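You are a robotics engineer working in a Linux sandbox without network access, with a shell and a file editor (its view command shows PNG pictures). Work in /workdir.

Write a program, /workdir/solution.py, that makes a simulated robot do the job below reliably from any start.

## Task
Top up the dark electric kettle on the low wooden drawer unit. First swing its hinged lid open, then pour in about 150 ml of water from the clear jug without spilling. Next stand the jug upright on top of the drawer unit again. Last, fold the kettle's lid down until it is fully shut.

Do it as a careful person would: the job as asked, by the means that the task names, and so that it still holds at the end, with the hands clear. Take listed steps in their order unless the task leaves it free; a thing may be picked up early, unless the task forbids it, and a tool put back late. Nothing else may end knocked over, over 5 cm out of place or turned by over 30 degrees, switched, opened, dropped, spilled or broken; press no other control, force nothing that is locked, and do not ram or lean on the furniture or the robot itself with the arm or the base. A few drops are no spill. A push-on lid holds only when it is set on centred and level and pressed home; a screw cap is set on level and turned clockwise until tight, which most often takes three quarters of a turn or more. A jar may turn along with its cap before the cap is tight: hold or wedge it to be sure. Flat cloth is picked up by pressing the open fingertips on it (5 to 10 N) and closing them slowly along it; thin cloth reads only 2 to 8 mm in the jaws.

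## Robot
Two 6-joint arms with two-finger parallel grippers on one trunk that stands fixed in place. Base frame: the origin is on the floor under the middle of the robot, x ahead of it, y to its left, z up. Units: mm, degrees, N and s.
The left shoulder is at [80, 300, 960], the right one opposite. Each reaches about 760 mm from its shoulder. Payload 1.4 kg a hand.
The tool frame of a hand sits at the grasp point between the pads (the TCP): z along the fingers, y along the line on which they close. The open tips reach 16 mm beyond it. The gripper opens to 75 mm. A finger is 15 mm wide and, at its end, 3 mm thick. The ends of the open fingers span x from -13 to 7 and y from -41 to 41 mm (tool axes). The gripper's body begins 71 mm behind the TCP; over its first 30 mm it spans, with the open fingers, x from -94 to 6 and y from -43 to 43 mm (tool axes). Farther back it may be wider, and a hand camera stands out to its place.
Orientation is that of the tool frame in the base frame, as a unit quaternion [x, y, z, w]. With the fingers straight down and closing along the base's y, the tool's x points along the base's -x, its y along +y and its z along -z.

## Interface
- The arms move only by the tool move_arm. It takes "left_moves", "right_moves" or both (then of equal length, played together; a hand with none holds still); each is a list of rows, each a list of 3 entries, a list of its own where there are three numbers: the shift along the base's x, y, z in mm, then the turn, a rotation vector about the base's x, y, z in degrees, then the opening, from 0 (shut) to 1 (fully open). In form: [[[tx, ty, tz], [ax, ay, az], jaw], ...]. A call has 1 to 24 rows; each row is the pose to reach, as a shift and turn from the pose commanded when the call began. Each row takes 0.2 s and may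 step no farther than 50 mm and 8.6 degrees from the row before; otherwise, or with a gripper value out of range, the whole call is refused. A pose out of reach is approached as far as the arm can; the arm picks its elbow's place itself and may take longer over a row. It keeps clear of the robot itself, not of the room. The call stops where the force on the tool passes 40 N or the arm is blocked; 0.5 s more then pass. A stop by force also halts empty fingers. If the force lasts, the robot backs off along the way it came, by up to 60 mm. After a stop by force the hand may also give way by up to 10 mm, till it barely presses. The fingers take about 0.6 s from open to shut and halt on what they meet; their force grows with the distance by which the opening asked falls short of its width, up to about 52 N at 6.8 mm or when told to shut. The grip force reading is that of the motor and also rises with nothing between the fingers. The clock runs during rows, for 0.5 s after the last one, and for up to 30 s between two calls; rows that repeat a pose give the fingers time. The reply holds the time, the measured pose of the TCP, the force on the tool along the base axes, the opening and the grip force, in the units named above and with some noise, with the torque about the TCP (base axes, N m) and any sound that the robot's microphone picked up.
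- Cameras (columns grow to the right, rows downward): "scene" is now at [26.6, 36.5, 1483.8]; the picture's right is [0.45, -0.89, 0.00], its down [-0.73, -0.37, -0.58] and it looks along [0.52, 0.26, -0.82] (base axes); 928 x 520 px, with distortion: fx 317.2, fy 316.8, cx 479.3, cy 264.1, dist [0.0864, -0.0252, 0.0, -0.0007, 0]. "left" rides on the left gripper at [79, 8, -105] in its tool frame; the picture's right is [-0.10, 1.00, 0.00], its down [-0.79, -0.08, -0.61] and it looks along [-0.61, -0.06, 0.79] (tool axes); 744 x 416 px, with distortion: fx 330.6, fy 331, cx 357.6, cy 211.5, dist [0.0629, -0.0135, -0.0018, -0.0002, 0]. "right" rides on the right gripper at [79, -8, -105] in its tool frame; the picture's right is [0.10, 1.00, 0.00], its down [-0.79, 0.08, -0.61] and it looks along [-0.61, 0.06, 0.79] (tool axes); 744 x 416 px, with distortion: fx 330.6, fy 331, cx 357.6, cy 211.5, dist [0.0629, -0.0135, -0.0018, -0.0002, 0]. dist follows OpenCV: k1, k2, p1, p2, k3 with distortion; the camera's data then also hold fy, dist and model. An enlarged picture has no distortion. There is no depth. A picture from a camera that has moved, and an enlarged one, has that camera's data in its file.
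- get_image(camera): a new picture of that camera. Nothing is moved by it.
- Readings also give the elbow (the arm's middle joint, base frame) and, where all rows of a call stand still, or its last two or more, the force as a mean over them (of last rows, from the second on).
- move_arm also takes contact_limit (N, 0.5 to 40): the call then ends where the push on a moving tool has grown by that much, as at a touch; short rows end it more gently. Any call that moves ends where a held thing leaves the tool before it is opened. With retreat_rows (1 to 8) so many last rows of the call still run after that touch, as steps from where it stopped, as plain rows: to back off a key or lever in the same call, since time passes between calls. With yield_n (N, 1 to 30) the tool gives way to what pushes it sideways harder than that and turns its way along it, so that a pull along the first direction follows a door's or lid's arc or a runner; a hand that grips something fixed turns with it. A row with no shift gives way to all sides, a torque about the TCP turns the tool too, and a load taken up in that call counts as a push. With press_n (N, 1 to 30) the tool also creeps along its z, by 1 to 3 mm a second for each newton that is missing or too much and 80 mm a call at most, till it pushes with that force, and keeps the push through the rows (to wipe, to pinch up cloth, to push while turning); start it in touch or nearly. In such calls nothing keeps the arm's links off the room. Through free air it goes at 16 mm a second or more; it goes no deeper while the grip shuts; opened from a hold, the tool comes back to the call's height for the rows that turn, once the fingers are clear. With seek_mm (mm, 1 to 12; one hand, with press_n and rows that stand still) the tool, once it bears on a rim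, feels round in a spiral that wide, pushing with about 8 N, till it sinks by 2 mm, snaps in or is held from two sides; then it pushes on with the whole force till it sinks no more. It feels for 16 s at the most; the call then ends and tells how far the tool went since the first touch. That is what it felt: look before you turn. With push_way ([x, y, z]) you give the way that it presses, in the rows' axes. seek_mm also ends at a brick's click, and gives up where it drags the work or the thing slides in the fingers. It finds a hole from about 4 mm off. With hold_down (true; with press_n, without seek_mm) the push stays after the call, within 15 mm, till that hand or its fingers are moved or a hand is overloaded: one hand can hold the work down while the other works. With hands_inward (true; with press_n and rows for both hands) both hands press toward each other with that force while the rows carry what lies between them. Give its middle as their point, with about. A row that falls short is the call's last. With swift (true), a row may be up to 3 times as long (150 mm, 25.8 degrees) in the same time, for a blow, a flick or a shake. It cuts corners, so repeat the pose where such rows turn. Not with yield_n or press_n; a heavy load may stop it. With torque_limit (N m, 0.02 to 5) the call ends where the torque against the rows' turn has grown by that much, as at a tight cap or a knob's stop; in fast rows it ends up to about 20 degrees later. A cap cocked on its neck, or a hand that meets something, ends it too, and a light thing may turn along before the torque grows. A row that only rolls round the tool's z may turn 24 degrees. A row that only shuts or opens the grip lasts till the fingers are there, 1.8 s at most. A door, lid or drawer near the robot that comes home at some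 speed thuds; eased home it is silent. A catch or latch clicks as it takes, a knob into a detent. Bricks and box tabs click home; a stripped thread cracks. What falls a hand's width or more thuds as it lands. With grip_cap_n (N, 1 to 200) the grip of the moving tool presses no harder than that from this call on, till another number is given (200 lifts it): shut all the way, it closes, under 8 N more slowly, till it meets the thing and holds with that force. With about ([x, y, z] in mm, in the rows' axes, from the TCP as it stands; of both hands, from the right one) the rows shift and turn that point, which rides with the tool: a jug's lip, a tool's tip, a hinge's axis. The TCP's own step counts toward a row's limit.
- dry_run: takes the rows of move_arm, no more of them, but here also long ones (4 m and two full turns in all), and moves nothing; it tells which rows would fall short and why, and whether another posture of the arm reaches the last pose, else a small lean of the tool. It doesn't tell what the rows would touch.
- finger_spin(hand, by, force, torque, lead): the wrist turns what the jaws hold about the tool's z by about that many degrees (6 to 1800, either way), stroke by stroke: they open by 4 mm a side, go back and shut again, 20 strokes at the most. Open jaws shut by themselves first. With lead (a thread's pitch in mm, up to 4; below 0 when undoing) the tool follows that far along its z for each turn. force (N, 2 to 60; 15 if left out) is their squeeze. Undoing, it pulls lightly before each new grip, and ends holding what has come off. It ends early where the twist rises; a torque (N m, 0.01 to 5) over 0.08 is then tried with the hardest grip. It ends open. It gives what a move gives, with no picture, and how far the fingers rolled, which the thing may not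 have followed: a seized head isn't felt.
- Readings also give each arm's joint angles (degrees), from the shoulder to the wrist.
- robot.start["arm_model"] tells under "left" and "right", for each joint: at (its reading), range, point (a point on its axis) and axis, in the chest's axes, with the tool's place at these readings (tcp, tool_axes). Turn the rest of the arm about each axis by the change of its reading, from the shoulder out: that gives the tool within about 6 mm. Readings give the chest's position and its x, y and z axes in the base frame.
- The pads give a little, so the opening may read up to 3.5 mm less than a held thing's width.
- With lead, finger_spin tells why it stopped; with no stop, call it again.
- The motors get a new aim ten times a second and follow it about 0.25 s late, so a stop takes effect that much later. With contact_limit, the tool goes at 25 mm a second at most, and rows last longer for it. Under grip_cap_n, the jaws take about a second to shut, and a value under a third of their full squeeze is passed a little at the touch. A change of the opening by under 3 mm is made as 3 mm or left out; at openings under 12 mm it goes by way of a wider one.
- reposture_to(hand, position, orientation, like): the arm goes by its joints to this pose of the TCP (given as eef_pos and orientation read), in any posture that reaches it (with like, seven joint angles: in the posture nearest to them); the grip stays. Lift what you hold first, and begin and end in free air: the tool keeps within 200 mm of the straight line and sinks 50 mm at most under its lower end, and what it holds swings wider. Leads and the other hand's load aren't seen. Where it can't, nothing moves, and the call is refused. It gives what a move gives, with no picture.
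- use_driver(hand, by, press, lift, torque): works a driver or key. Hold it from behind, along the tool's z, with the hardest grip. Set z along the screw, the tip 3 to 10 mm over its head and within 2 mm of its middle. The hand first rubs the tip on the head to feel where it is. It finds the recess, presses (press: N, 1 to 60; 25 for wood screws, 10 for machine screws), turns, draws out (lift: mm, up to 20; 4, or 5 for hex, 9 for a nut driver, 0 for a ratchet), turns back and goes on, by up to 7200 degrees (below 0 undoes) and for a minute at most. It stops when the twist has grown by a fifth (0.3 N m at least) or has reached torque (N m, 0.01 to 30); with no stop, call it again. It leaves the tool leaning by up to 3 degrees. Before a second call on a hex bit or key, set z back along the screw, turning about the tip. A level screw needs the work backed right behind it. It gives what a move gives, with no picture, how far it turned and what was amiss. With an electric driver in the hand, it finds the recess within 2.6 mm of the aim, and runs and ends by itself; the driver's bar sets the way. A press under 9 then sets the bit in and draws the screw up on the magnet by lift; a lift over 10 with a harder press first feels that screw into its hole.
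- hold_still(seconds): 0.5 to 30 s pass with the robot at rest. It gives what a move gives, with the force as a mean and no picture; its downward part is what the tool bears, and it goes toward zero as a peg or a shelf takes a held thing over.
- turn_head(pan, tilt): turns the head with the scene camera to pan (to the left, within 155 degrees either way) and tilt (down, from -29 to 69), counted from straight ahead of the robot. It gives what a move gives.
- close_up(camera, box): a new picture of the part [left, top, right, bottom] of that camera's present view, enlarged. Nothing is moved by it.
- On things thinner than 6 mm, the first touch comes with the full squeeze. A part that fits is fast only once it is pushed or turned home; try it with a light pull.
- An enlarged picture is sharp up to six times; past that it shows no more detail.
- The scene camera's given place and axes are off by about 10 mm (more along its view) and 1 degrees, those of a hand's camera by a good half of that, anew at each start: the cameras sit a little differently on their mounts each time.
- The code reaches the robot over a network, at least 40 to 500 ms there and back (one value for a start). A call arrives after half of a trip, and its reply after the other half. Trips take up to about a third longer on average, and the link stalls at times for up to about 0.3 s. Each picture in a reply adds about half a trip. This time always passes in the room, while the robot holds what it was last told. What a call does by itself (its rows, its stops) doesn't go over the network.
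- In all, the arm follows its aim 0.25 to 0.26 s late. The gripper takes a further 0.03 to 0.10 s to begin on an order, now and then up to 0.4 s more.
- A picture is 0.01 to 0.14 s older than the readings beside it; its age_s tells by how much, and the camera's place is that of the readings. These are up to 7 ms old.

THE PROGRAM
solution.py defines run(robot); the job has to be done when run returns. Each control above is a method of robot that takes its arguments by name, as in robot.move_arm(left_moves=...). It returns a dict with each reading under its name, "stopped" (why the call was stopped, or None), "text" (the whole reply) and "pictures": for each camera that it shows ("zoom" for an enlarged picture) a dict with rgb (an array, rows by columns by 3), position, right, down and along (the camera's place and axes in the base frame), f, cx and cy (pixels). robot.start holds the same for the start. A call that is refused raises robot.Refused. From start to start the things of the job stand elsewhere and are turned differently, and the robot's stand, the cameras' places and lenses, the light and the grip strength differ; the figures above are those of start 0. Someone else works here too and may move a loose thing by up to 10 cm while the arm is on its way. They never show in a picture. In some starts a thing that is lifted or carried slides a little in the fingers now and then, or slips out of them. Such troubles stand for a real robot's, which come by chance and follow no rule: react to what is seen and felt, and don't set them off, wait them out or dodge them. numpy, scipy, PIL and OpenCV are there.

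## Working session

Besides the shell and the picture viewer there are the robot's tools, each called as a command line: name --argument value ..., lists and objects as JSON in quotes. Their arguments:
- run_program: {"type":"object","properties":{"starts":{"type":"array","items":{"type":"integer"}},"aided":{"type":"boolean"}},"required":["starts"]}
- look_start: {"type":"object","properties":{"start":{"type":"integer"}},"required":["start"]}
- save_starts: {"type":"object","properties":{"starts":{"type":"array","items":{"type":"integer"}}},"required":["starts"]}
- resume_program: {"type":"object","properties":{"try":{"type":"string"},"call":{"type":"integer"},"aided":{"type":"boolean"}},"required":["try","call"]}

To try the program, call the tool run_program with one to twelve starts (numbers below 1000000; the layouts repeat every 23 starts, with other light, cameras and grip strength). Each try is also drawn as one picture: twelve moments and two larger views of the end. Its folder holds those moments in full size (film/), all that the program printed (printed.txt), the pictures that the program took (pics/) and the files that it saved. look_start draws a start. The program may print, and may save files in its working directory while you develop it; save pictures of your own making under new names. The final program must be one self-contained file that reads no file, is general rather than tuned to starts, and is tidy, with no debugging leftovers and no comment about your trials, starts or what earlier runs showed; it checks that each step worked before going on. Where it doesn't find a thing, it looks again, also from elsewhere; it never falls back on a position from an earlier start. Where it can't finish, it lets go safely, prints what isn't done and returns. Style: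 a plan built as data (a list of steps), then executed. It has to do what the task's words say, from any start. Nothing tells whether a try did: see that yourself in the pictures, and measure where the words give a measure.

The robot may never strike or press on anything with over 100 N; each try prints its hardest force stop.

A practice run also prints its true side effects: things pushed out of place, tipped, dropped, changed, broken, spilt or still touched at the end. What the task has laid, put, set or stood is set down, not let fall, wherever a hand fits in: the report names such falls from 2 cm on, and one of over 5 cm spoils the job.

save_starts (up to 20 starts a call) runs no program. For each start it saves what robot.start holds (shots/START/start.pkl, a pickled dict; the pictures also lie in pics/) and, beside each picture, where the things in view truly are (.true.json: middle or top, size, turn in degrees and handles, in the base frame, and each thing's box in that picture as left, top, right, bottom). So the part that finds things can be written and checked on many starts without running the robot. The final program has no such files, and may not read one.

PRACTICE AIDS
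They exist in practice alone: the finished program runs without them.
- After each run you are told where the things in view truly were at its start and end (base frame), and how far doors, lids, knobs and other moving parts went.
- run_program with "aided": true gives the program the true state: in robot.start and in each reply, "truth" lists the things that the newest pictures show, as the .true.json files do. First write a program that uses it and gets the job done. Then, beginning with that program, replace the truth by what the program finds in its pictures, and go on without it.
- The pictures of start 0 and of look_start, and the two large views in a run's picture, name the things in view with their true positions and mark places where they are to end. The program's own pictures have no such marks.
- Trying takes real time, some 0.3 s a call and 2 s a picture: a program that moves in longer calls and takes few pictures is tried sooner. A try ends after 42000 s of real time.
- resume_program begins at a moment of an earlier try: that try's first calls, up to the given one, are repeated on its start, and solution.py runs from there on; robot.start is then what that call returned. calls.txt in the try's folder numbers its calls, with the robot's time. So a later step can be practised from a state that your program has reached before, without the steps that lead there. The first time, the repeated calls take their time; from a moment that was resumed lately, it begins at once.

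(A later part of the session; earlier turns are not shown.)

```bash
cd /workdir; sed -n 1,520p main.py
```

```text
"""Top up the kettle: open its lid, pour 150 ml from the jug, stand the jug down, shut the lid.

Things are found by fitting wire models of them to pictures: roughly with the head camera, then
closely with the camera of the hand that is to touch them. The left hand holds the kettle down by
its spout while the right hand lifts the lid by its knob. The left hand then takes the jug by its
rim and pours in portions, reading the water level after each.

Units are mm, degrees, N and ml. Poses are 4 x 4 matrices.
"""
from collections import namedtuple
from itertools import combinations, product

import cv2
import numpy as np
from scipy.optimize import brentq
from scipy.spatial.transform import Rotation

WANTED_ML = 150
X, Y, Z = np.eye(3)
inv, norm = np.linalg.inv, np.linalg.norm


class Trouble(Exception):
    """A step did not have the effect that it should have."""


def require(condition, complaint):
    if not condition:
        raise Trouble(complaint)


# ---------------------------------------------------------------------------- geometry

def unit(vector):
    return vector / norm(vector, axis=-1, keepdims=True)


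def lean(angle, start=X, toward=Y):
    """The direction that lies at this angle from one axis toward another."""
    angle = np.radians(angle)
    return np.multiply.outer(np.cos(angle), start) + np.multiply.outer(np.sin(angle), toward)


def bearing(vector):
    return np.degrees(np.arctan2(vector[1], vector[0]))


def motion(move=(0, 0, 0), turn=(0, 0, 0), about=(0, 0, 0)):
    """A turn (rotation vector) about a point, then a move. Takes batches as well."""
    move, turn = np.broadcast_arrays(np.asarray(move, float), np.asarray(turn, float))
    rotation = Rotation.from_rotvec(np.radians(turn)).as_matrix()
    result = np.tile(np.eye(4), move.shape[:-1] + (1, 1))
    result[..., :3, :3] = rotation
    result[..., :3, 3] = move + about - rotation @ about
    return result


def frame(z, x, origin):
    result = np.eye(4)
    y = unit(np.cross(z, x))
    result[:3] = np.c_[np.cross(y, unit(z)), y, unit(z), origin]
    return result


def where(pose):
    return pose[:3, 3]


def place(pose, points):
    points = np.atleast_2d(points)
    return points @ np.swapaxes(pose[..., :3, :3], -1, -2) + pose[..., None, :3, 3]


def gap(start, end):
    """The move and the turn that lead from one pose to another."""
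    turn = Rotation.from_matrix(end[:3, :3] @ start[:3, :3].T).as_rotvec(degrees=True)
    return where(end) - where(start), turn


def upright(pose):
    return frame(Z, pose[:3, 0], where(pose))


def path(start, end, stride=30, swing=6):
    """Poses along a straight way that begins and ends gently."""
    move, turn = gap(start, end)
    count = int(np.ceil(1.5 * max(1, norm(move) / stride, norm(turn) / swing)))
    shares = (1 - np.cos(np.linspace(0, np.pi, count + 1)[1:])) / 2
    return [motion(move * s, turn * s, where(start)) @ start for s in shares]


# ---------------------------------------------------------------------------- pictures

Curve = namedtuple("Curve", "points kind weight")


def blur(image, scale):
    return cv2.GaussianBlur(image, (0, 0), scale)


def slopes(image):
    return cv2.Sobel(image, -1, 1, 0, scale=1 / 8), cv2.Sobel(image, -1, 0, 1, scale=1 / 8)


def nearby_peak(image):
    return cv2.dilate(image, np.ones((5, 5), np.uint8))


def moved(curves, pose):
    return [curve._replace(points=place(pose, curve.points)) for curve in curves]


class View:
    """A picture with its camera, to which wire models can be fitted.

    A curve of kind "edge" matches any edge, "dark" the outline of a dark thing, and "blue" a
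    thin bluish line, as which the jug's edges and the water line show.
    """

    def __init__(self, picture):
        self.tone = blur(16 * np.sqrt(np.asarray(picture["rgb"], np.float32) + 8), 1)
        self.camera = frame(np.array(picture["along"]), picture["right"], picture["position"])
        self.focal = np.array([picture["f"], picture.get("fy", picture["f"])])
        self.centre = np.array([picture["cx"], picture["cy"]])
        self.distortion = picture.get("dist", np.zeros(5))
        self.maps = {}

    def eye(self, pose):
        """The camera's place in the frame of a thing at this pose."""
        return where(inv(pose) @ self.camera)

    def project(self, points):
        local = (points - where(self.camera)) @ self.camera[:3, :3]
        depth = np.maximum(local[..., 2], 1)
        x, y = local[..., 0] / depth, local[..., 1] / depth
        k1, k2, p1, p2 = self.distortion[:4]
        r2 = np.minimum(x * x + y * y, 2.5)
        gain = 1 + r2 * (k1 + k2 * r2) + 2 * (p1 * y + p2 * x)
        return np.stack([x * gain + p2 * r2, y * gain + p1 * r2], -1) * self.focal + self.centre

    def features(self, kind):
        """For each pixel, the direction across the feature, scaled by how clear the feature is."""
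        if kind == "dark":
            gx, gy = slopes(self.tone.mean(2))
            energy = gx * gx + gy * gy
            return np.dstack([gx, gy]) * (np.sqrt(energy) / (nearby_peak(energy) + 2))[..., None]
        if kind == "edge":
            gx, gy = slopes(self.tone)
            xx, yy, xy = (gx * gx).mean(2), (gy * gy).mean(2), (gx * gy).mean(2)
            return np.dstack([xx - yy, 2 * xy]) / (nearby_peak(xx + yy) + 1)[..., None]
        gx, gy = slopes(blur(self.tone @ np.float32([-1, .5, .5]), 1))
        (xx, xy), yy = slopes(gx), slopes(gy)[1]
        split = np.hypot(xx - yy, 2 * xy) + 1e-6
        energy = np.maximum(split - xx - yy, 0) ** 2 / 4
        peak = nearby_peak(energy)
        clearness = energy / (peak + .005 + 2 * np.median(peak))
        return np.dstack([yy - xx, -2 * xy]) * (clearness / split)[..., None]

    def score(self, curves, scale=1):
        """How well each of a batch of models lies on the picture's features."""
        total = 0
        for points, kind, weight in curves:
            if (kind, scale) not in self.maps:
                if kind not in self.maps:
                    self.maps[kind] = self.features(kind)
                self.maps[kind, scale] = blur(self.maps[kind], scale) * np.hypot(1, .7 * scale)
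            pixels = self.project(points.reshape(-1, *points.shape[-2:])).astype(np.float32)
            found = cv2.remap(self.maps[kind, scale], pixels, None, cv2.INTER_LINEAR)
            along = np.gradient(pixels, axis=1)
            across = 1j * (along[..., 0] + 1j * along[..., 1])
            across /= np.abs(across) + 1e-6
            if kind != "dark":
                across *= across
            total += weight * (found[..., 0] * across.real + found[..., 1] * across.imag).mean(1)
        return total / sum(curve.weight for curve in curves)

    def fit(self, model, spread, coarsest=8, runs=2):
        """The parameters, about zero within their spread, at which the model scores best."""
        random = np.random.default_rng(0)
        count, results = len(spread), []
        for _ in range(runs):
            mean, cover = np.zeros(count), np.eye(count)
            for scale in (s for s in (14, 8, 4, 2, 1, .6) if s <= coarsest):
                for _ in range(6):
                    draws = random.multivariate_normal(mean, cover, 60 * count)
                    merit = self.score(model(draws * spread), scale) - .004 * (draws ** 2).sum(1)
                    steps = draws[np.argsort(-merit)[:7 * count]] - mean
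                    mean = mean + steps.mean(0)
                    cover = .25 * cover + .75 * steps.T @ steps / len(steps)
                cover *= 1.5
            results.append((self.score(model(mean[None] * spread))[0], mean * spread))
        score, best = max(results, key=lambda result: result[0])
        return best, score

    def fit_pose(self, shape, guess, slack, twist, pivot=None, coarsest=8, runs=2):
        """The pose of a shape that is off its guess by a move and a turn about the pivot."""
        pivot = where(guess) if pivot is None else pivot

        def pose(p):
            return motion(turn=p[..., 3:], about=pivot) @ motion(p[..., :3]) @ guess

        curves = shape(self.eye(guess))
        spread = np.r_[np.ones(3) * slack, np.ones(3) * twist]
        best, score = self.fit(lambda p: moved(curves, pose(p)), spread, coarsest, runs)
        if coarsest > 2:
            return self.fit_pose(shape, pose(best), slack / 4, twist / 3, pivot, 2, 1)
        return pose(best), score

    def candidates(self, curves, height, count):
        """The poses at this height, x toward the camera, where the curves lie best on the picture."""
        axis = np.arange(-500, 500, 4.)
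        spots = np.array(list(product(axis + 600, axis, [height])))
        pixels = self.project(spots)
        spots = spots[((pixels > 0) & (pixels < self.tone.shape[1::-1])).all(1)]
        poses = motion(spots, np.outer(bearing((where(self.camera) - spots).T), Z))
        merit = np.concatenate([self.score(moved(curves, part), 2) for part in np.array_split(poses, 16)])
        for _ in range(count):
            best = merit.argmax()
            merit[norm(spots - spots[best], axis=1) < 40] = -1
            yield poses[best]


# ---------------------------------------------------------------------------- the things' shapes

UNIT_HEIGHT = 600
FINGER = np.array([[-34.8, .8, -19.9], [-7.2, .1, 15], [5.4, .2, 15.6],
                   [5.9, 2.8, 15.5], [6.3, 7.3, -12.1], [6.7, 16.8, -36]])

# The kettle's frame sits in the middle of its mouth; x points from the spout to the hinge.
KETTLE_HEIGHT, KETTLE_RADIUS, LID_OPEN = 222, 70, 85
HINGE, KNOB, KNOB_HALF = np.array([67, 0, 7.]), np.array([-42, 0, 20.5]), np.array([7.4, 14.8, 6.6])

# The jug's frame sits in the middle of its rim.
JUG_HEIGHT, JUG_DEPTH, JUG_RADIUS, JUG_BORE, JUG_TAPER = 120, 116, 48.6, 46.9, 1 / 12
JUG_WEIGHT = 1.9


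def line(start, end, count=8):
    """Points of a straight edge, without its rounded ends."""
    return np.linspace(start, end, count + 2)[1:-1]


def ring(radius, height, start=0, end=360, count=48):
    return lean(np.linspace(start, end, count)) * radius + Z * height


def tube(spine, radius, eye):
    """One of the two outlines of a round bar; the sign of the radius tells which."""
    return spine + radius * unit(np.cross(np.gradient(spine, axis=0), eye - spine))


def flanks(eye, top, bottom, depth, kind, weight):
    """The two side outlines of a cone, and the bearings at which they lie."""
    share = (top + eye[2] * (top - bottom) / depth) / np.hypot(*eye[:2])
    half = np.degrees(np.arccos(np.clip(share, -1, 1)))
    sides = bearing(eye) - half, bearing(eye) + half
    return [Curve(line(lean(s) * top, lean(s) * bottom - Z * depth, 16), kind, weight)
            for s in sides], sides


def finger_shape(width):
    curves = []
    for side in (1, -1):
        corners = ((FINGER + Y * width / 2) * [1, side, 1])[::-side]
        for start, end in zip(corners, corners[1:]):
            count = 10 if norm(end - start) > 5 else 4
            curves.append(Curve(line(start, end, count), "dark", count))
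    return curves


def lid_swing(angle):
    return motion(turn=np.multiply.outer(angle, Y), about=HINGE)


def knob_shape(eye, weight=.25):
    curves, axes = [], np.diag(KNOB_HALF)
    for (i, j), a, b in product(combinations(range(3), 2), (1, -1), (1, -1)):
        if a * (eye - KNOB)[i] > KNOB_HALF[i] or b * (eye - KNOB)[j] > KNOB_HALF[j]:
            middle, half = KNOB + a * axes[i] + b * axes[j], axes[3 - i - j]
            curves.append(Curve(line(middle - half, middle + half, 5), "edge", weight))
    return curves


def knob_face():
    """The end of the knob that faces the right hand, a dark square."""
    corners = KNOB + KNOB_HALF * np.array([[1, -1, 1], [-1, -1, 1], [-1, -1, -1], [1, -1, -1], [1, -1, 1]])
    return [Curve(line(start, end, 6), "dark", 1) for start, end in zip(corners, corners[1:])]


def lid_shape(eye):
    """The lid in its own frame: seen from above its far edge and knob, from below all its edge."""
    if eye[2] < -40:
        return [Curve(tube(ring(65, 6), -3.3, eye), "edge", 3)]
    far = ring(63, 9, bearing(eye) + 70, bearing(eye) + 290)
    return [Curve(tube(far, 4.8, eye), "edge", 3)] + knob_shape(eye)


def kettle_body(eye, angle=0):
    """The parts of the kettle that look the same however it is turned."""
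    curves, (first, last) = flanks(eye, 70, 75.5, 190, "edge", .7)
    if angle > 30:
        curves.append(Curve(ring(69.5, 0), "edge", 3))
    else:
        curves.append(Curve(ring(69, 1, first + 10, last - 10, 24), "edge", 1.5))
    return curves + [Curve(ring(79.5, -198, bearing(eye) - 80, bearing(eye) + 80, 24), "edge", .7)]


def spout_shape():
    return [Curve(line([-89, 0, -1], [-66, y, -1]), "edge", .3) for y in (-25, 25)]


def kettle_shape(eye, angle=0):
    swing = lid_swing(angle)
    return kettle_body(eye, angle) + spout_shape() + moved(lid_shape(place(inv(swing), eye)[0]), swing)


def kettle_outline():
    """The kettle as a dark patch, seen from above and from along x."""
    return [Curve(ring(68, 9, 90, 270, 20), "dark", 1), Curve(line([0, -70, 0], [0, -76, -190]), "dark", 1),
            Curve(ring(84, -215, -90, 90, 20), "dark", 1), Curve(line([0, 76, -190], [0, 70, 0]), "dark", 1)]


def jug_shape(eye):
    curves, _ = flanks(eye, 49, 39.2, JUG_HEIGHT, "blue", .6)
    floor = ring(37.3, -JUG_DEPTH, bearing(eye) - 60, bearing(eye) + 60, 16)
    return curves + [Curve(ring(JUG_RADIUS, 0), "blue", 3), Curve(floor, "blue", .6)]


def outlined_jug_shape(eye):
    """The jug with its outline as a plain edge too, which shows where the bluish line is faint."""
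    outline, _ = flanks(eye, 50, 40.2, JUG_HEIGHT, "edge", .9)
    return jug_shape(eye) + outline + [Curve(ring(JUG_RADIUS + .5, 0), "edge", 2.4)]


def handle_shape(eye):
    corners = np.array([[50, 0, -18], [82.5, 0, -18], [82.5, 0, -84], [45, 0, -84]])
    return [Curve(tube(line(start, end), radius, eye), "blue", 1)
            for start, end in zip(corners, corners[1:]) for radius in (5, -5)]


def water_line(level, slope_x=0., slope_y=0.):
    """Where a surface that cuts the jug's axis at this level meets the wall. Takes batches."""
    level, slope_x, slope_y = (np.asarray(v)[..., None] for v in (level, slope_x, slope_y))
    around = ring(1, 0, count=60)
    rise = slope_x * around[:, 0] + slope_y * around[:, 1]
    radius = (JUG_BORE + JUG_TAPER * level) / (1 - JUG_TAPER * rise)
    return [Curve(around * radius[..., None] + Z * (level + rise * radius)[..., None], "blue", 1)]


def volume_under(level, slope=0.):
    """What the jug holds under a surface at this level on the axis and this slope across it."""
    height = np.linspace(-JUG_DEPTH, 0, 465)
    radius = JUG_BORE + JUG_TAPER * height
    wet = np.arccos(np.clip((height - level) / (slope * radius + 1e-9), -1, 1))
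    return (radius ** 2 * (wet - np.sin(2 * wet) / 2)).mean() * JUG_DEPTH / 1000


def tilt_that_keeps(volume):
    """The tilt at which this much water just reaches the jug's lip."""
    def excess(tilt):
        slope = np.tan(np.radians(tilt))
        return volume_under(-JUG_BORE * slope, slope) - np.clip(volume, 3, 600)
    return brentq(excess, 0, 88)


def read_water(view, jug, slope_slack, expected=None):
    """The volume in the jug, and how clearly its water line shows."""
    slope = -jug[2, :2] / jug[2, 2]
    levels = np.arange(-JUG_DEPTH - 15, -15)
    volumes = np.array([volume_under(level, norm(slope)) for level in levels])
    levels = levels[(volumes > 8) & (True if expected is None else np.abs(volumes - expected) < 50)]
    level = levels[view.score(moved(water_line(levels, *slope), jug), 2).argmax()]
    start = np.r_[level, slope]
    best, score = view.fit(lambda p: moved(water_line(*(start + p).T), jug),
                           np.array([2, slope_slack, slope_slack]), 4)
    return volume_under(level + best[0], norm(slope + best[1:])), score


def range_knob(view, lid):
    """The lid, moved most of the way to the distance that the size of its knob tells."""
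    face = KNOB - Y * KNOB_HALF[1]
    axes = np.array([X, unit(face - view.eye(lid)), Z])

    def model(p):
        return moved(knob_face(), lid @ motion(p[..., :3] @ axes, p[..., 3:] * Y, face))

    best, _ = view.fit(model, np.array([1, 12, 1, 3]), 2)
    return lid @ motion(np.clip(best[:3] * [1, .75, 1], -22, 22) @ axes)


def read_lid(view, kettle):
    """The lid's angle, and how clearly the lid shows there."""
    def score(angle, scale):
        lid = kettle @ lid_swing(angle)
        return view.score(moved(lid_shape(view.eye(lid)), lid), scale)[0]

    rough = max(np.arange(0, 90, 1.5), key=lambda angle: score(angle, 2))
    best = max(rough + np.arange(-2, 2, .1), key=lambda angle: score(angle, 1))
    return best, score(best, 1)


def fit_kettle(view, guess, angles):
    """The kettle's pose, lid angle and score, from a rough place, any turn and these lid angles."""
    def round_parts(eye):
        return kettle_body(eye, angles[0]) + (lid_shape(eye)[:1] if angles[0] < 30 else [])

    def merit(choice):
        return view.score(moved(kettle_shape(view.eye(choice[0]), choice[1]), choice[0]), 4)[0]

    def model(p):
        pose = kettle @ motion(p[..., :3], p[..., 3:6])
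        return moved(body, pose) + moved(lid, pose @ lid_swing(angle + p[..., 6]))

    guess = view.fit_pose(round_parts, guess, 9, np.array([.5, .5, .01]), coarsest=14)[0]
    turned = [guess @ motion(turn=Z * yaw) for yaw in range(0, 360, 3)]
    kettle, angle = max(product(turned, angles), key=merit)
    for slack in (5, 2):
        body = kettle_body(view.eye(kettle), angle) + spout_shape()
        lid = lid_shape(view.eye(kettle @ lid_swing(angle)))
        spread = slack * np.array([1, 1, 1, .1, .1, .6, .5 if len(angles) > 1 else .001])
        best, score = view.fit(model, spread, slack)
        kettle = kettle @ motion(best[:3], best[3:6])
        angle, clearness = read_lid(view, kettle)
    return kettle, angle, (score + clearness) / 2


# ---------------------------------------------------------------------------- the robot

STIFFNESS = np.array([80, 80, 80, 10, 10, 10])      # of the joints, N m per radian
STICTION = np.array([.19, .72, .33, .42, .3, .3])   # by how many degrees a joint trails its aim
BIAS_LIMIT = np.array([1.5, 2, 2, 4, 4, 4])
NO_LOAD = 0, np.zeros(3)


def off_trunk(tool):
    """The pose, moved ahead as far as needed to keep the hand's camera off the trunk's beam."""
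    x, _, z = place(tool, [79, 0, -105])[0]
    return motion(X * max(0, 210 - x - 1.5 * max(0, abs(z - 818) - 52))) @ tool


class Arm:
    """One arm, steered through its joints, which are soft and do not read quite true."""

    def __init__(self, link, side):
        self.link, self.side = link, side
        model, chest = link.state["arm_model"][side], np.array(link.state["chest position"])
        self.used = [i for i, axis in enumerate(model["axis"]) if norm(axis) > .5]
        self.zero, self.range, points, axes = (
            np.array(model[key], float)[self.used] for key in ("at", "range", "point", "axis"))
        self.points, self.axes = points + chest, unit(axes)
        self.range[2, 0] += 12      # the elbow stays bent
        tool_axes = np.array(model["tool_axes"])
        self.tool = frame(tool_axes[2], tool_axes[0], model["tcp"] + chest)
        self.skew = np.zeros(6)     # true joint angles less their readings, as far as seen
        self.bias = np.zeros(6)     # what the aim needs beyond friction and load
        self.way = np.zeros(6)      # the direction in which each joint last moved
        self.load = NO_LOAD         # the weight in the hand, and its place in the tool frame
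        self.mount = None           # the camera's pose in the tool frame
        self.offset = np.zeros(3)   # where this arm finds things, less where the head sees them
        self.way_out = None         # the move, in tool axes, that takes the fingers clear
        self.jaw = 1.
        self.aim = self.goal = self.joints()
        self.park = motion([-40, 0, 60]) @ self.pose()

    def reading(self, name):
        return self.link.state[f"{self.side}_{name}"]

    def chain(self, joints):
        """The tool's pose, with a point on each joint's axis and its direction."""
        pose, points, axes = np.eye(4), [], []
        for angle, point, axis in zip(joints - self.zero, self.points, self.axes):
            points.append(place(pose, point)[0])
            axes.append(pose[:3, :3] @ axis)
            pose = pose @ motion(turn=axis * angle, about=point)
        return pose @ self.tool, np.array(points), np.array(axes)

    def solve(self, target, joints):
        """Joint angles near the given ones for a pose, and by how much they miss it."""
        low, high = (self.range + [2, -2]).T
        for _ in range(40):
            pose, points, axes = self.chain(joints)
            move, turn = gap(pose, target)
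            miss = np.r_[move, 200 * np.radians(turn)]
            if norm(miss) < .03:
                break
            rates = np.c_[np.cross(axes, where(pose) - points), 200 * axes]
            pull = rates @ miss
            rates[(joints <= low) & (pull < 0) | (joints >= high) & (pull > 0)] = 0
            damping = (25 + 300 * norm(miss)) * np.eye(6)
            step = np.degrees(np.linalg.solve(rates @ rates.T + damping, rates @ miss))
            joints = np.clip(joints + step, low, high)
        return joints, norm(miss)

    def read_pose(self):
        turn = Rotation.from_quat(self.reading("orientation")).as_rotvec(degrees=True)
        return motion(self.reading("eef_pos"), turn)

    def joints(self):
        return self.solve(self.read_pose(), np.array(self.reading("joint angles"))[self.used])[0]

    def pose(self):
        return self.chain(self.joints() + self.skew)[0]

    def reaches(self, pose):
        """Whether the arm gets to this pose without stretching."""
        joints, miss = self.solve(pose, self.joints() + self.skew)
        return miss < 4 and joints[2] > 28

    def give(self, joints, force, at, torque=(0, 0, 0)):
        """How far the aim must lie beyond these joint angles to exert a force at a tool point."""
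        pose, points, axes = self.chain(joints)
        levers = np.cross(axes, place(pose, at) - points) / 1000
        return np.degrees((levers @ force + axes @ torque) / STIFFNESS)

    def drive(self, aims, **options):
        """Send the joint aims, cut into rows of an allowed length."""
        steps, last = [], self.aim
        for aim in aims:
            move, turn = gap(self.chain(last)[0], self.chain(aim)[0])
            count = int(np.ceil(max(1, norm(move) / 38, norm(turn) / 7)))
```

```bash
cd /workdir; sed -n 520,1046p main.py
```

```text
            count = int(np.ceil(max(1, norm(move) / 38, norm(turn) / 7)))
            steps += list(np.linspace(last, aim, count + 1)[1:])
            last = aim
        for first in range(0, len(steps), 24):
            start, part = self.chain(self.aim)[0], steps[first:first + 24]
            rows = [[*(v.tolist() for v in gap(start, self.chain(aim)[0])), self.jaw] for aim in part]
            reply = self.link.call("move_arm", **{f"{self.side}_moves": rows}, **options)
            short = "hand out of reach" in reply["text"]
            self.aim = self.joints() + self.bias if short else part[-1]
            require(not short, f"the {self.side} arm fell short")

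    def ramp(self, aim, rows, still=0):
        self.drive(list(np.linspace(self.aim, aim, rows + 1)[1:]) + [aim] * still)

    def set_jaw(self, opening, force=200):
        """Open or shut the fingers where they are; returns their width."""
        self.jaw = opening
        self.drive([self.aim] * 7, grip_cap_n=force)
        return self.reading("width")

    def follow(self, poses):
        joints, aims = self.joints(), []
        weight, weight_at = self.load
        for pose in poses:
            true, miss = self.solve(off_trunk(pose), joints + self.skew)
            require(miss < (12 if weight else 35), f"a pose is out of the {self.side} arm's reach")
            change, joints = true - self.skew - joints, true - self.skew
            self.way = np.where(np.abs(change) > .02, np.sign(change), self.way)
            aims.append(joints + self.way * STICTION + self.bias + self.give(joints, Z * weight, weight_at))
        self.goal = joints
        self.drive(aims)

    def route(self, target, stride, swing):
        """The straight way to a pose. Where that is out of reach, an empty hand goes by its joints."""
        poses, worst = path(self.pose(), target, stride, swing), 0
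        start = end = self.joints() + self.skew
        for pose in poses:
            end, miss = self.solve(pose, end)
            worst = max(worst, miss)
        if worst < 1 or self.load is not NO_LOAD:
            return poses
        return [self.chain(joints)[0] for joints in np.linspace(start, end, len(poses) + 1)[1:]]

    def go(self, target, stride=30, swing=6, within=None):
        """Move to a pose; with a tolerance, make up for what the joints then lack."""
        self.follow(self.route(target, stride, swing))
        for _ in range(4 if within else 0):
            joints = self.joints()
            move, turn = gap(self.chain(joints)[0], self.chain(self.goal)[0])
            if norm(move) < within and norm(turn) < within / 2:
                break
            lack = np.where(np.abs(self.goal - joints) > .07, self.goal - joints, 0)
            way = np.where(lack != 0, np.sign(lack), self.way)
            room = (BIAS_LIMIT - np.sign(lack) * self.bias) / (np.abs(lack) + 1e-9)
            bias = np.clip(self.bias + lack * np.clip(room.min(), .15, .8), -BIAS_LIMIT, BIAS_LIMIT)
            self.ramp(self.aim + bias - self.bias + .8 * (way - self.way) * STICTION, 1, 1)
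            self.way, self.bias = way, bias

    def push(self, joints, force=(0, 0, 0), at=(0, 0, 0), torque=(0, 0, 0), rows=2):
        """Stay at these joint angles and bear on what the hand touches."""
        self.ramp(joints + self.bias + self.give(joints, force, at, torque), rows)

    def withdraw(self):
        """Stop pushing, let go, leave by the way out that was noted last, and park."""
        if self.way_out is not None:
            self.load = NO_LOAD
            self.push(self.joints(), rows=6)
            if self.jaw == 0 and self.reading("width") > 2:
                self.set_jaw(.5)
            way_out, self.way_out = self.way_out, None
            self.go(self.pose() @ motion(way_out), 20)
        self.jaw = 1.
        self.go(self.park, 36, 7)

    def look(self):
        view = View(self.link.call("get_image", camera=self.side)["pictures"][self.side])
        if self.mount is not None:
            view.camera = self.pose() @ self.mount
        return view

    def calibrate_camera(self):
        """Learn the camera's place on the hand from where the open fingers show."""
        start = self.pose()
        for lift in (25, 50, 75):
            if self.mount is not None:
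                break
            view = self.look()
            view.camera = inv(self.read_pose()) @ view.camera
            curves = finger_shape(self.reading("width"))
            error, score = view.fit(lambda p: moved(curves, motion(p)), np.full(3, 6), runs=4)
            if score > .42:
                self.mount = motion(-error) @ view.camera
            else:
                self.go(motion(Z * lift) @ start @ motion(turn=Y * -lift / 3))
        require(self.mount is not None, f"the {self.side} fingers do not show in their camera")
        if norm(gap(self.pose(), start)[0]) > 5:
            self.go(start)

    def locate(self, shape, guess, slack, twist, least):
        """Find an upright thing with the hand's camera. Its seeming tilt tells the wrist's skew."""
        view = self.look()
        before, points, axes = self.chain(self.joints() + self.skew)
        seen, score = view.fit_pose(shape, guess, slack, twist, points[3], 14 if slack > 6 else 8, 3)
        require(score > least, f"the {self.side} camera does not show what the hand came for")
        wrist = axes[3:]
        self.skew[3:] += np.linalg.solve(wrist @ wrist.T + .01 * np.eye(3), wrist @ gap(seen, guess)[1])
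        return upright(self.pose() @ inv(before) @ seen)


class Link:
    """The robot's controls and arms, with the newest readings and the sounds heard."""

    def __init__(self, robot):
        self.robot, self.state, self.heard = robot, dict(robot.start), ""
        self.arms = Arm(self, "left"), Arm(self, "right")

    def call(self, control, **arguments):
        try:
            reply = getattr(self.robot, control)(**arguments)
        except self.robot.Refused as refusal:
            raise Trouble(f"{control} was refused: {refusal}") from refusal
        self.state.update(reply)
        self.heard += "".join(row for row in reply["text"].splitlines() if row.startswith("heard"))
        if reply.get("stopped"):    # a stop leaves both arms aiming at where they are
            for arm in self.arms:
                arm.aim = arm.joints()
            raise Trouble(f"{control} {reply['stopped']}")
        return reply


class Head:
    """The head camera. What it finds is in its own, slightly displaced, idea of the base frame."""

    POSTS = [(0, 57), (20, 62), (-20, 52), (0, 42)]

    def __init__(self, link):
        self.link, self.view = link, None

    def turn(self, pan, tilt):
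        self.link.call("turn_head", pan=pan, tilt=tilt)
        self.view = View(self.link.call("get_image", camera="scene")["pictures"]["scene"])

    def close_up(self, middle, reach):
        size = np.array(self.view.tone.shape[1::-1])
        half = size / size[1] * reach * self.view.focal[0] / norm(middle - where(self.view.camera))
        half = np.minimum(half, size / 2 - 1)
        centre = np.clip(self.view.project(middle), half, size - half)
        box = [int(value) for value in (*(centre - half), *(centre + half))]
        return View(self.link.call("close_up", camera="scene", box=box)["pictures"]["zoom"])

    def find_kettle(self):
        """The kettle's pose and its lid's angle."""
        for guess in self.view.candidates(kettle_outline(), UNIT_HEIGHT + KETTLE_HEIGHT, 3):
            view = self.close_up(where(guess) - Z * 12, 190)
            fits = [fit_kettle(view, guess, angles) for angles in ([0], [LID_OPEN], range(45, 81, 5))]
            kettle, angle, score = max(fits, key=lambda fit: fit[2])
            if score > .36:
                return upright(kettle), angle
        return None

    def find_jug(self, near):
        """The jug's pose, with x along its handle, and the volume in it."""
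        height = near[2] - KETTLE_HEIGHT + JUG_HEIGHT
        wide = self.close_up(np.r_[near[:2], height], 330)
        for guess in wide.candidates(outlined_jug_shape(900 * lean(58, X, Z)), height, 3):
            view = self.close_up(where(guess) - Z * 50, 110)
            jug, score = view.fit_pose(jug_shape, guess, 8, np.array([.7, .7, .01]))
            volume, clearness = read_water(view, jug, .004)
            if score > .24 and clearness > .2:
                turned = [jug @ motion(turn=Z * angle) for angle in range(360)]
                return max(turned, key=lambda j: view.score(moved(handle_shape(view.eye(j)), j))[0]), volume
        return None

    def search(self, name, find, *hints):
        """Look for a thing, from other head positions too if it does not show."""
        for post in self.POSTS:
            self.turn(*post)
            found = find(*hints)
            if found is not None:
                return found
        raise Trouble(f"the {name} is nowhere to be seen")


# ---------------------------------------------------------------------------- the job

FINGERTIP = np.array([-2, 2.8, 16])     # the spot of the shut fingers that bears on the spout
ON_SPOUT = frame(lean(50, -Z, X), -Y, [-78, 0, -.5]) @ motion(-FINGERTIP)       # kettle frame
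ON_KNOB = frame(lean(15, Y, -Z), -Z, [-42, -2, 27])                             # lid frame
PINCH = np.array([0, 0, 8])             # the spot of the fingers that holds the knob
TOWARD_ARM = -2.5                       # the kettle swivels with the rising lid: let that be into reach
WALL = lean(5, Z, X)
ON_RIM = frame(-lean(35, WALL, Y), Y, 48 * X + Y - 23 * WALL)                   # jug frame
TILTED_SHORTFALL = 4                    # how much less water shows in the tilted jug than is in it
BESIDE_KETTLE = 155                     # the jug is kept this near the kettle's axis, off the unit's edge

# For each portion: the ml held back, the extra tilt that makes the water run (more on a dry lip),
# and how much the level that shows afterwards counts against what the tilt should have left.
PORTIONS = [(30, 1., .35), (0, .6, .8), (0, .6, .8)]


def slid(slide):
    """How the jug is displaced by a move and a turn about the spot where it is pinched."""
    return motion(slide[..., :3], slide[..., 3:], where(ON_RIM))


class Job:
    """What is known about the things, and the steps that work on them."""

    def __init__(self, robot):
        self.link = Link(robot)
        self.head = Head(self.link)
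        self.left, self.right = self.link.arms
        self.kettle = self.lid_angle = self.jug = None      # as the head sees them
        self.first_volume = self.volume = None              # in the jug: before the pour, and now
        self.pour_begun = False
        self.spout_pose = None                              # the left hand's, on the spout
        self.hinged = self.knob_grip = None                 # the kettle and the grip, to the right arm
        self.held = self.slide = None                       # the jug in the tool frame, and its slide
        self.stand = self.stand_skew = None                 # where it stood, and the arm's skew there

    # What is so

    def see_kettle(self):
        self.kettle, self.lid_angle = self.head.search("kettle", self.head.find_kettle)

    def lid_is_open(self):
        self.see_kettle()
        return self.lid_angle > LID_OPEN - 10

    def lid_is_shut(self):
        self.see_kettle()
        return self.lid_angle < 2 and "click" in self.link.heard

    def water_is_poured(self):
        self.jug, self.volume = self.head.search("jug", self.head.find_jug, where(self.kettle))
        if not self.pour_begun:
            self.first_volume = self.volume
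        return self.first_volume - self.volume > WANTED_ML - 15

    # The lid

    def reach_for_spout(self):
        """Bring the left fingertips just over the spout, unless the lid is already off its catch."""
        left = self.left
        if self.lid_angle > 30:
            return
        kettle = motion(left.offset) @ self.kettle
        left.go(kettle @ motion([-45, 0, 95]) @ ON_SPOUT, within=4)
        left.calibrate_camera()
        kettle = left.locate(kettle_shape, kettle, 14, 2.5, .3)
        left.jaw, left.way_out = 0., ON_SPOUT[:3, :3].T @ [-40, 0, 70]
        left.go(kettle @ motion([-12, 0, 30]) @ ON_SPOUT, 20, within=2)
        kettle = left.locate(kettle_shape, kettle, 4, .7, .3)
        left.offset = where(kettle) - where(self.kettle)
        self.spout_pose = kettle @ ON_SPOUT

    def find_knob(self, lid, span):
        view = self.right.look()
        axis = np.arange(-span, span, .6)
        shifts = np.array(list(product(axis, [0], axis)))
        merit = view.score(moved(knob_face(), lid @ motion(shifts)), 2)
        require(merit.max() > .38, "the lid's knob does not show in the right camera")
        return view, lid @ motion(shifts[merit.argmax()])

    def grip_knob(self):
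        right, swing = self.right, lid_swing(self.lid_angle)
        lid = motion(right.offset) @ self.kettle @ swing
        dip = np.interp(self.lid_angle, (0, LID_OPEN), (22, 6))
        right.go(lid @ motion([0, -95, 54], -X * dip, where(ON_KNOB)) @ ON_KNOB, within=4)
        right.calibrate_camera()
        view, lid = self.find_knob(lid, 45)
        if self.lid_angle < 30:     # the edge of a level lid also tells how far away the knob is
            knob = place(lid, KNOB)[0]
            seen = view.fit_pose(lid_shape, lid, 7, 1.5, knob, 4)[0]
            lid = motion(place(seen, KNOB)[0] - knob, Z * TOWARD_ARM, knob) @ lid
        right.jaw, right.way_out = .55, ON_KNOB[:3, :3].T @ [0, -80, 40]
        posts = [lid @ motion([0, -back, 42], -X * 6, where(ON_KNOB)) @ ON_KNOB for back in (28, 50, 72, 95)]
        right.go(next(filter(right.reaches, posts), posts[-1]), 20, within=2)
        lid = range_knob(*self.find_knob(lid, 18))
        right.go(lid @ motion(Z * 3) @ ON_KNOB, 12, within=1.5)
        right.go(lid @ motion(Z * -9) @ ON_KNOB, 4)     # until the fingers lie on the lid
        require(11 < right.set_jaw(0) < 18, "the fingers missed the lid's knob")
        self.hinged, self.knob_grip = lid @ inv(swing), inv(lid) @ right.pose()
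        right.offset = where(self.hinged) - where(self.kettle)

    def felt_angle(self):
        """The lid's angle, going by the hand on its knob."""
        require(self.right.reading("width") > 10, "the knob slipped out of the fingers")
        shut, now = where(self.knob_grip) - HINGE, where(inv(self.hinged) @ self.right.pose()) - HINGE
        return bearing([-now[0], now[2]]) - bearing([-shut[0], shut[2]])

    def swing_lid(self, angle):
        start = self.felt_angle()
        angles = np.linspace(start, angle, 2 + int(abs(angle - start) / 4))[1:]
        self.right.follow([self.hinged @ lid_swing(a) @ self.knob_grip for a in angles])

    def hold_kettle_down(self):
        left = self.left
        left.go(motion(Z * 6) @ self.spout_pose, 12, within=1.5)
        left.go(motion(Z * -4) @ self.spout_pose, 4)
        rest = left.joints()
        for force in (3, 6, 10, 14, 18):
            left.push(rest, -Z * force, FINGERTIP)
            miss = place(left.pose(), FINGERTIP) - place(self.spout_pose, FINGERTIP)
            require(norm(miss) < 22, "the left hand slipped off the spout")

    def unlatch_lid(self):
        """Pull at the knob, harder and harder, until the lid follows the hand."""
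        right = self.right
        if self.lid_angle > 30:
            return
        self.hold_kettle_down()
        rest, hinge_axis = right.joints(), self.hinged[:3, 1]
        for force in range(3, 24):
            right.push(rest, Z * force, PINCH, hinge_axis * min(1.1, .12 * force))
            if self.felt_angle() > 2.5 + .3 * force:     # more than the arm itself bends
                break
        right.push(right.joints(), Z * 3, PINCH, rows=4)
        self.swing_lid(15)
        require(self.felt_angle() > 9, "the lid's catch did not give")
        self.left.withdraw()

    def raise_lid(self):
        self.right.set_jaw(0, 25)
        self.swing_lid(LID_OPEN + 2)

    def lower_lid(self):
        self.link.heard = ""
        self.right.set_jaw(0, 25)
        self.swing_lid(min(5, self.lid_angle))

    def press_lid_home(self):
        """Press on the knob, harder and harder, until the catch clicks."""
        right = self.right
        rest, hinge_axis = right.joints(), self.hinged[:3, 1]
        for force in range(2, 34, 2):
            right.push(rest, -Z * force, PINCH, -hinge_axis * min(.9, force / 25))
            if "click" in self.link.heard:
                return
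        raise Trouble("the lid's catch did not click")

    # The jug

    def see_jug_in_hand(self):
        """Measure how the jug hangs in the fingers. Returns the view if the jug shows in it."""
        left = self.left
        require(left.reading("width") > 2, "the jug is not in the fingers")
        view, gripped = left.look(), left.pose() @ inv(ON_RIM)
        curves = outlined_jug_shape(view.eye(left.pose() @ self.held))

        def model(slide):
            return moved(curves, gripped @ slid(slide))

        def refine(start):
            change, score = view.fit(lambda p: model(start + p), np.r_[[1.3] * 5, .01], 4)
            return start + change, score

        slides = np.array(list(product([0], [0], range(-36, 9, 2), range(-20, 21, 2), [0, 1.5, 3], [0])))
        starts = self.slide, slides[view.score(model(slides), 2).argmax()]
        slide, score = max(map(refine, starts), key=lambda fit: fit[1])
        if score < .14:
            return None
        self.slide, self.held = slide, inv(ON_RIM) @ slid(slide)
        return view

    def check_grip(self):
        view = self.see_jug_in_hand()
        require(view is not None, "the jug does not show in the hand")
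        require(self.slide[2] > -9 and abs(self.slide[3]) < 13, "the jug has slid in the fingers")
        return view

    def carry(self, jug, stride=18, swing=4, within=None):
        self.left.go(jug @ inv(self.held), stride, swing, within)

    def over_stand(self, height):
        """The jug over the place where it stood, drawn back from the spout when it is high."""
        return motion(Z * height - self.kettle[:3, 0] * min(15, height / 5)) @ self.stand

    def grip_jug(self):
        """Pinch the rim on its left, beside the handle, which must not face the lid in the pour."""
        left = self.left
        choices = [self.jug @ motion(turn=-Z * aside) for aside in (-45, -36, *range(40, 131, 10))]
        jug = motion(left.offset) @ max(choices, key=lambda pose: pose[:3, 0] @ lean(92))
        steep = motion([0, 26, 0], X * 20, where(ON_RIM)) @ ON_RIM
        left.go(jug @ motion(Z * 195) @ steep)
        left.calibrate_camera()
        left.go(jug @ motion(Z * 95) @ steep, within=4)
        jug = left.locate(outlined_jug_shape, jug, 10, np.array([2, 2, .01]), .21)
        left.jaw, left.way_out = .45, ON_RIM[:3, :3].T @ [0, 22, 195]
        left.go(jug @ motion([0, 11, 53]) @ ON_RIM, 20, within=2)
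        jug = left.locate(outlined_jug_shape, jug, 4, np.array([1, 1, .01]), .15)
        left.go(jug @ ON_RIM, 12, within=1.5)
        require(norm(gap(left.pose(), jug @ ON_RIM)[0]) < 7, "the hand did not get to the jug's rim")
        require(2 < left.set_jaw(0) < 12, "the fingers missed the jug's rim")
        self.held, self.slide = inv(ON_RIM), np.zeros(6)
        self.stand, self.stand_skew = jug, left.skew.copy()
        self.see_jug_in_hand()
        self.stand = upright(left.pose() @ self.held)

    def lift_jug(self):
        self.bear_jug(self.volume)
        inward = (where(self.kettle) - where(self.jug)) * [1, 1, 0]
        self.stand = motion(unit(inward) * np.clip(norm(inward) - BESIDE_KETTLE, -20, 22)) @ self.stand
        self.carry(self.over_stand(30), 10)
        self.check_grip()
        self.carry(self.over_stand(240))
        self.check_grip()

    def pouring(self, tilt):
        """The jug at this tilt beside the kettle, clear of its rim; from 52 degrees on, lip over mouth."""
        height = 12 + min((KETTLE_RADIUS + 5) * np.tan(np.radians(85 - tilt)), JUG_HEIGHT * lean(tilt)[0])
        spot = np.array([-18, -5, height]) - X * 2.5 * max(0, 52 - tilt) + (Y + Z - X) * max(0, 40 - tilt)
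        lip = frame(lean(tilt, Z, -Y), lean(tilt, Y, Z), spot)
        into_reach = motion(turn=Z * np.clip(self.slide[3], -12, 0))
        return motion(self.left.offset) @ self.kettle @ into_reach @ lip @ motion(X * JUG_RADIUS)

    def bring_jug_to_kettle(self):
        self.see_kettle()
        require(self.lid_angle > LID_OPEN - 16, "the lid is no longer open")
        self.carry(self.pouring(25), within=4)
        self.check_grip()
        self.carry(self.pouring(self.waiting_tilt()), within=2)

    def waiting_tilt(self):
        return min(40, tilt_that_keeps(self.volume) - 12)

    def bear_jug(self, volume):
        self.left.load = JUG_WEIGHT + volume / 100, place(self.held, -Z * 80)[0]

    def tip_jug(self, tilt, keep):
        """Tip slowly to a tilt that is to leave this much in the jug, let it run, and tip back."""
        def sweep(start, end, step):
            tilts = np.linspace(start, end, 2 + int(abs(end - start) / step))[1:]
            self.left.follow([self.pouring(t) @ inv(self.held) for t in tilts])

        waiting, onset = self.waiting_tilt(), min(tilt - 2, tilt_that_keeps(self.volume) - 3)
        sweep(waiting, onset, 2)
        self.pour_begun = True
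        self.bear_jug(keep)
        sweep(onset, tilt, 1)
        self.link.call("hold_still", seconds=3.5)
        sweep(tilt, waiting, 4)
        self.link.call("hold_still", seconds=1)

    def pour(self):
        """Pour most of the water, read what is left, and correct the tilt for the rest by that."""
        error = 0
        self.check_grip()
        for spare, lag, trust in PORTIONS:
            keep = self.first_volume - WANTED_ML + spare
            if self.volume - keep < 10:
                continue
            self.tip_jug(tilt_that_keeps(keep) + lag + error, keep)
            view = self.check_grip()
            seen, clearness = read_water(view, self.left.pose() @ self.held, .05, keep)
            self.volume = keep + (trust * (seen + TILTED_SHORTFALL - keep) if clearness > .14 else 0)
            error += np.clip(tilt_that_keeps(keep) - tilt_that_keeps(self.volume), -2, 2)

    def stand_jug_down(self):
        left = self.left
        if norm(gap(left.pose() @ self.held, self.stand)[0][:2]) > 50:
            self.carry(self.over_stand(240))
        left.skew = self.stand_skew.copy()
        self.see_jug_in_hand()
        self.carry(self.over_stand(40), within=3)
        self.see_jug_in_hand()
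        for height in range(8, -23, -6):
            target = motion(Z * height) @ self.stand
            self.carry(target, 6)
            if gap(target, left.pose() @ self.held)[0][2] > 8:
                break
        self.held = None
        left.withdraw()

    def clear_hands(self):
        """Stand the jug down if it is still held, let go of everything, and park the arms."""
        if self.held is not None and self.left.reading("width") > 2:
            self.stand_jug_down()
        self.held = None
        for arm in (self.left, self.right):
            if norm(gap(arm.pose(), arm.park)[0]) > 40:
                arm.withdraw()


Stage = namedtuple("Stage", "goal reached steps")

PLAN = [
    Stage("open the lid", Job.lid_is_open,
          [Job.reach_for_spout, Job.grip_knob, Job.unlatch_lid, Job.raise_lid]),
    Stage("pour the water and stand the jug down", Job.water_is_poured,
          [Job.grip_jug, Job.lift_jug, Job.bring_jug_to_kettle, Job.pour, Job.stand_jug_down]),
    Stage("shut the lid", Job.lid_is_shut,
          [Job.grip_knob, Job.lower_lid, Job.press_lid_home]),
]
ATTEMPTS = 6


def attempt(job, steps):
    """Take the steps in turn; tells whether all of them worked."""
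    try:
        for step in steps:
            step(job)
    except Trouble as trouble:
        print(f"Setback: {trouble}.")
        return False
    return True


def carry_out(job, stage):
    """Work through the stage's steps, from a fresh look each time, until its goal shows."""
    for _ in range(ATTEMPTS):
        if stage.reached(job):
            return
        attempt(job, stage.steps)
        require(any(attempt(job, [Job.clear_hands]) for _ in range(3)), "the hands could not be cleared")
    require(stage.reached(job), "the attempts are used up")


def run(robot):
    job = Job(robot)
    for number, stage in enumerate(PLAN):
        try:
            carry_out(job, stage)
        except Trouble as trouble:
            print(f"Stopped, as {trouble}. Not done: {'; '.join(s.goal for s in PLAN[number:])}.")
            return
    print(f"Done: about {job.first_volume - job.volume:.0f} ml poured, the jug stands, the lid is shut.")
```

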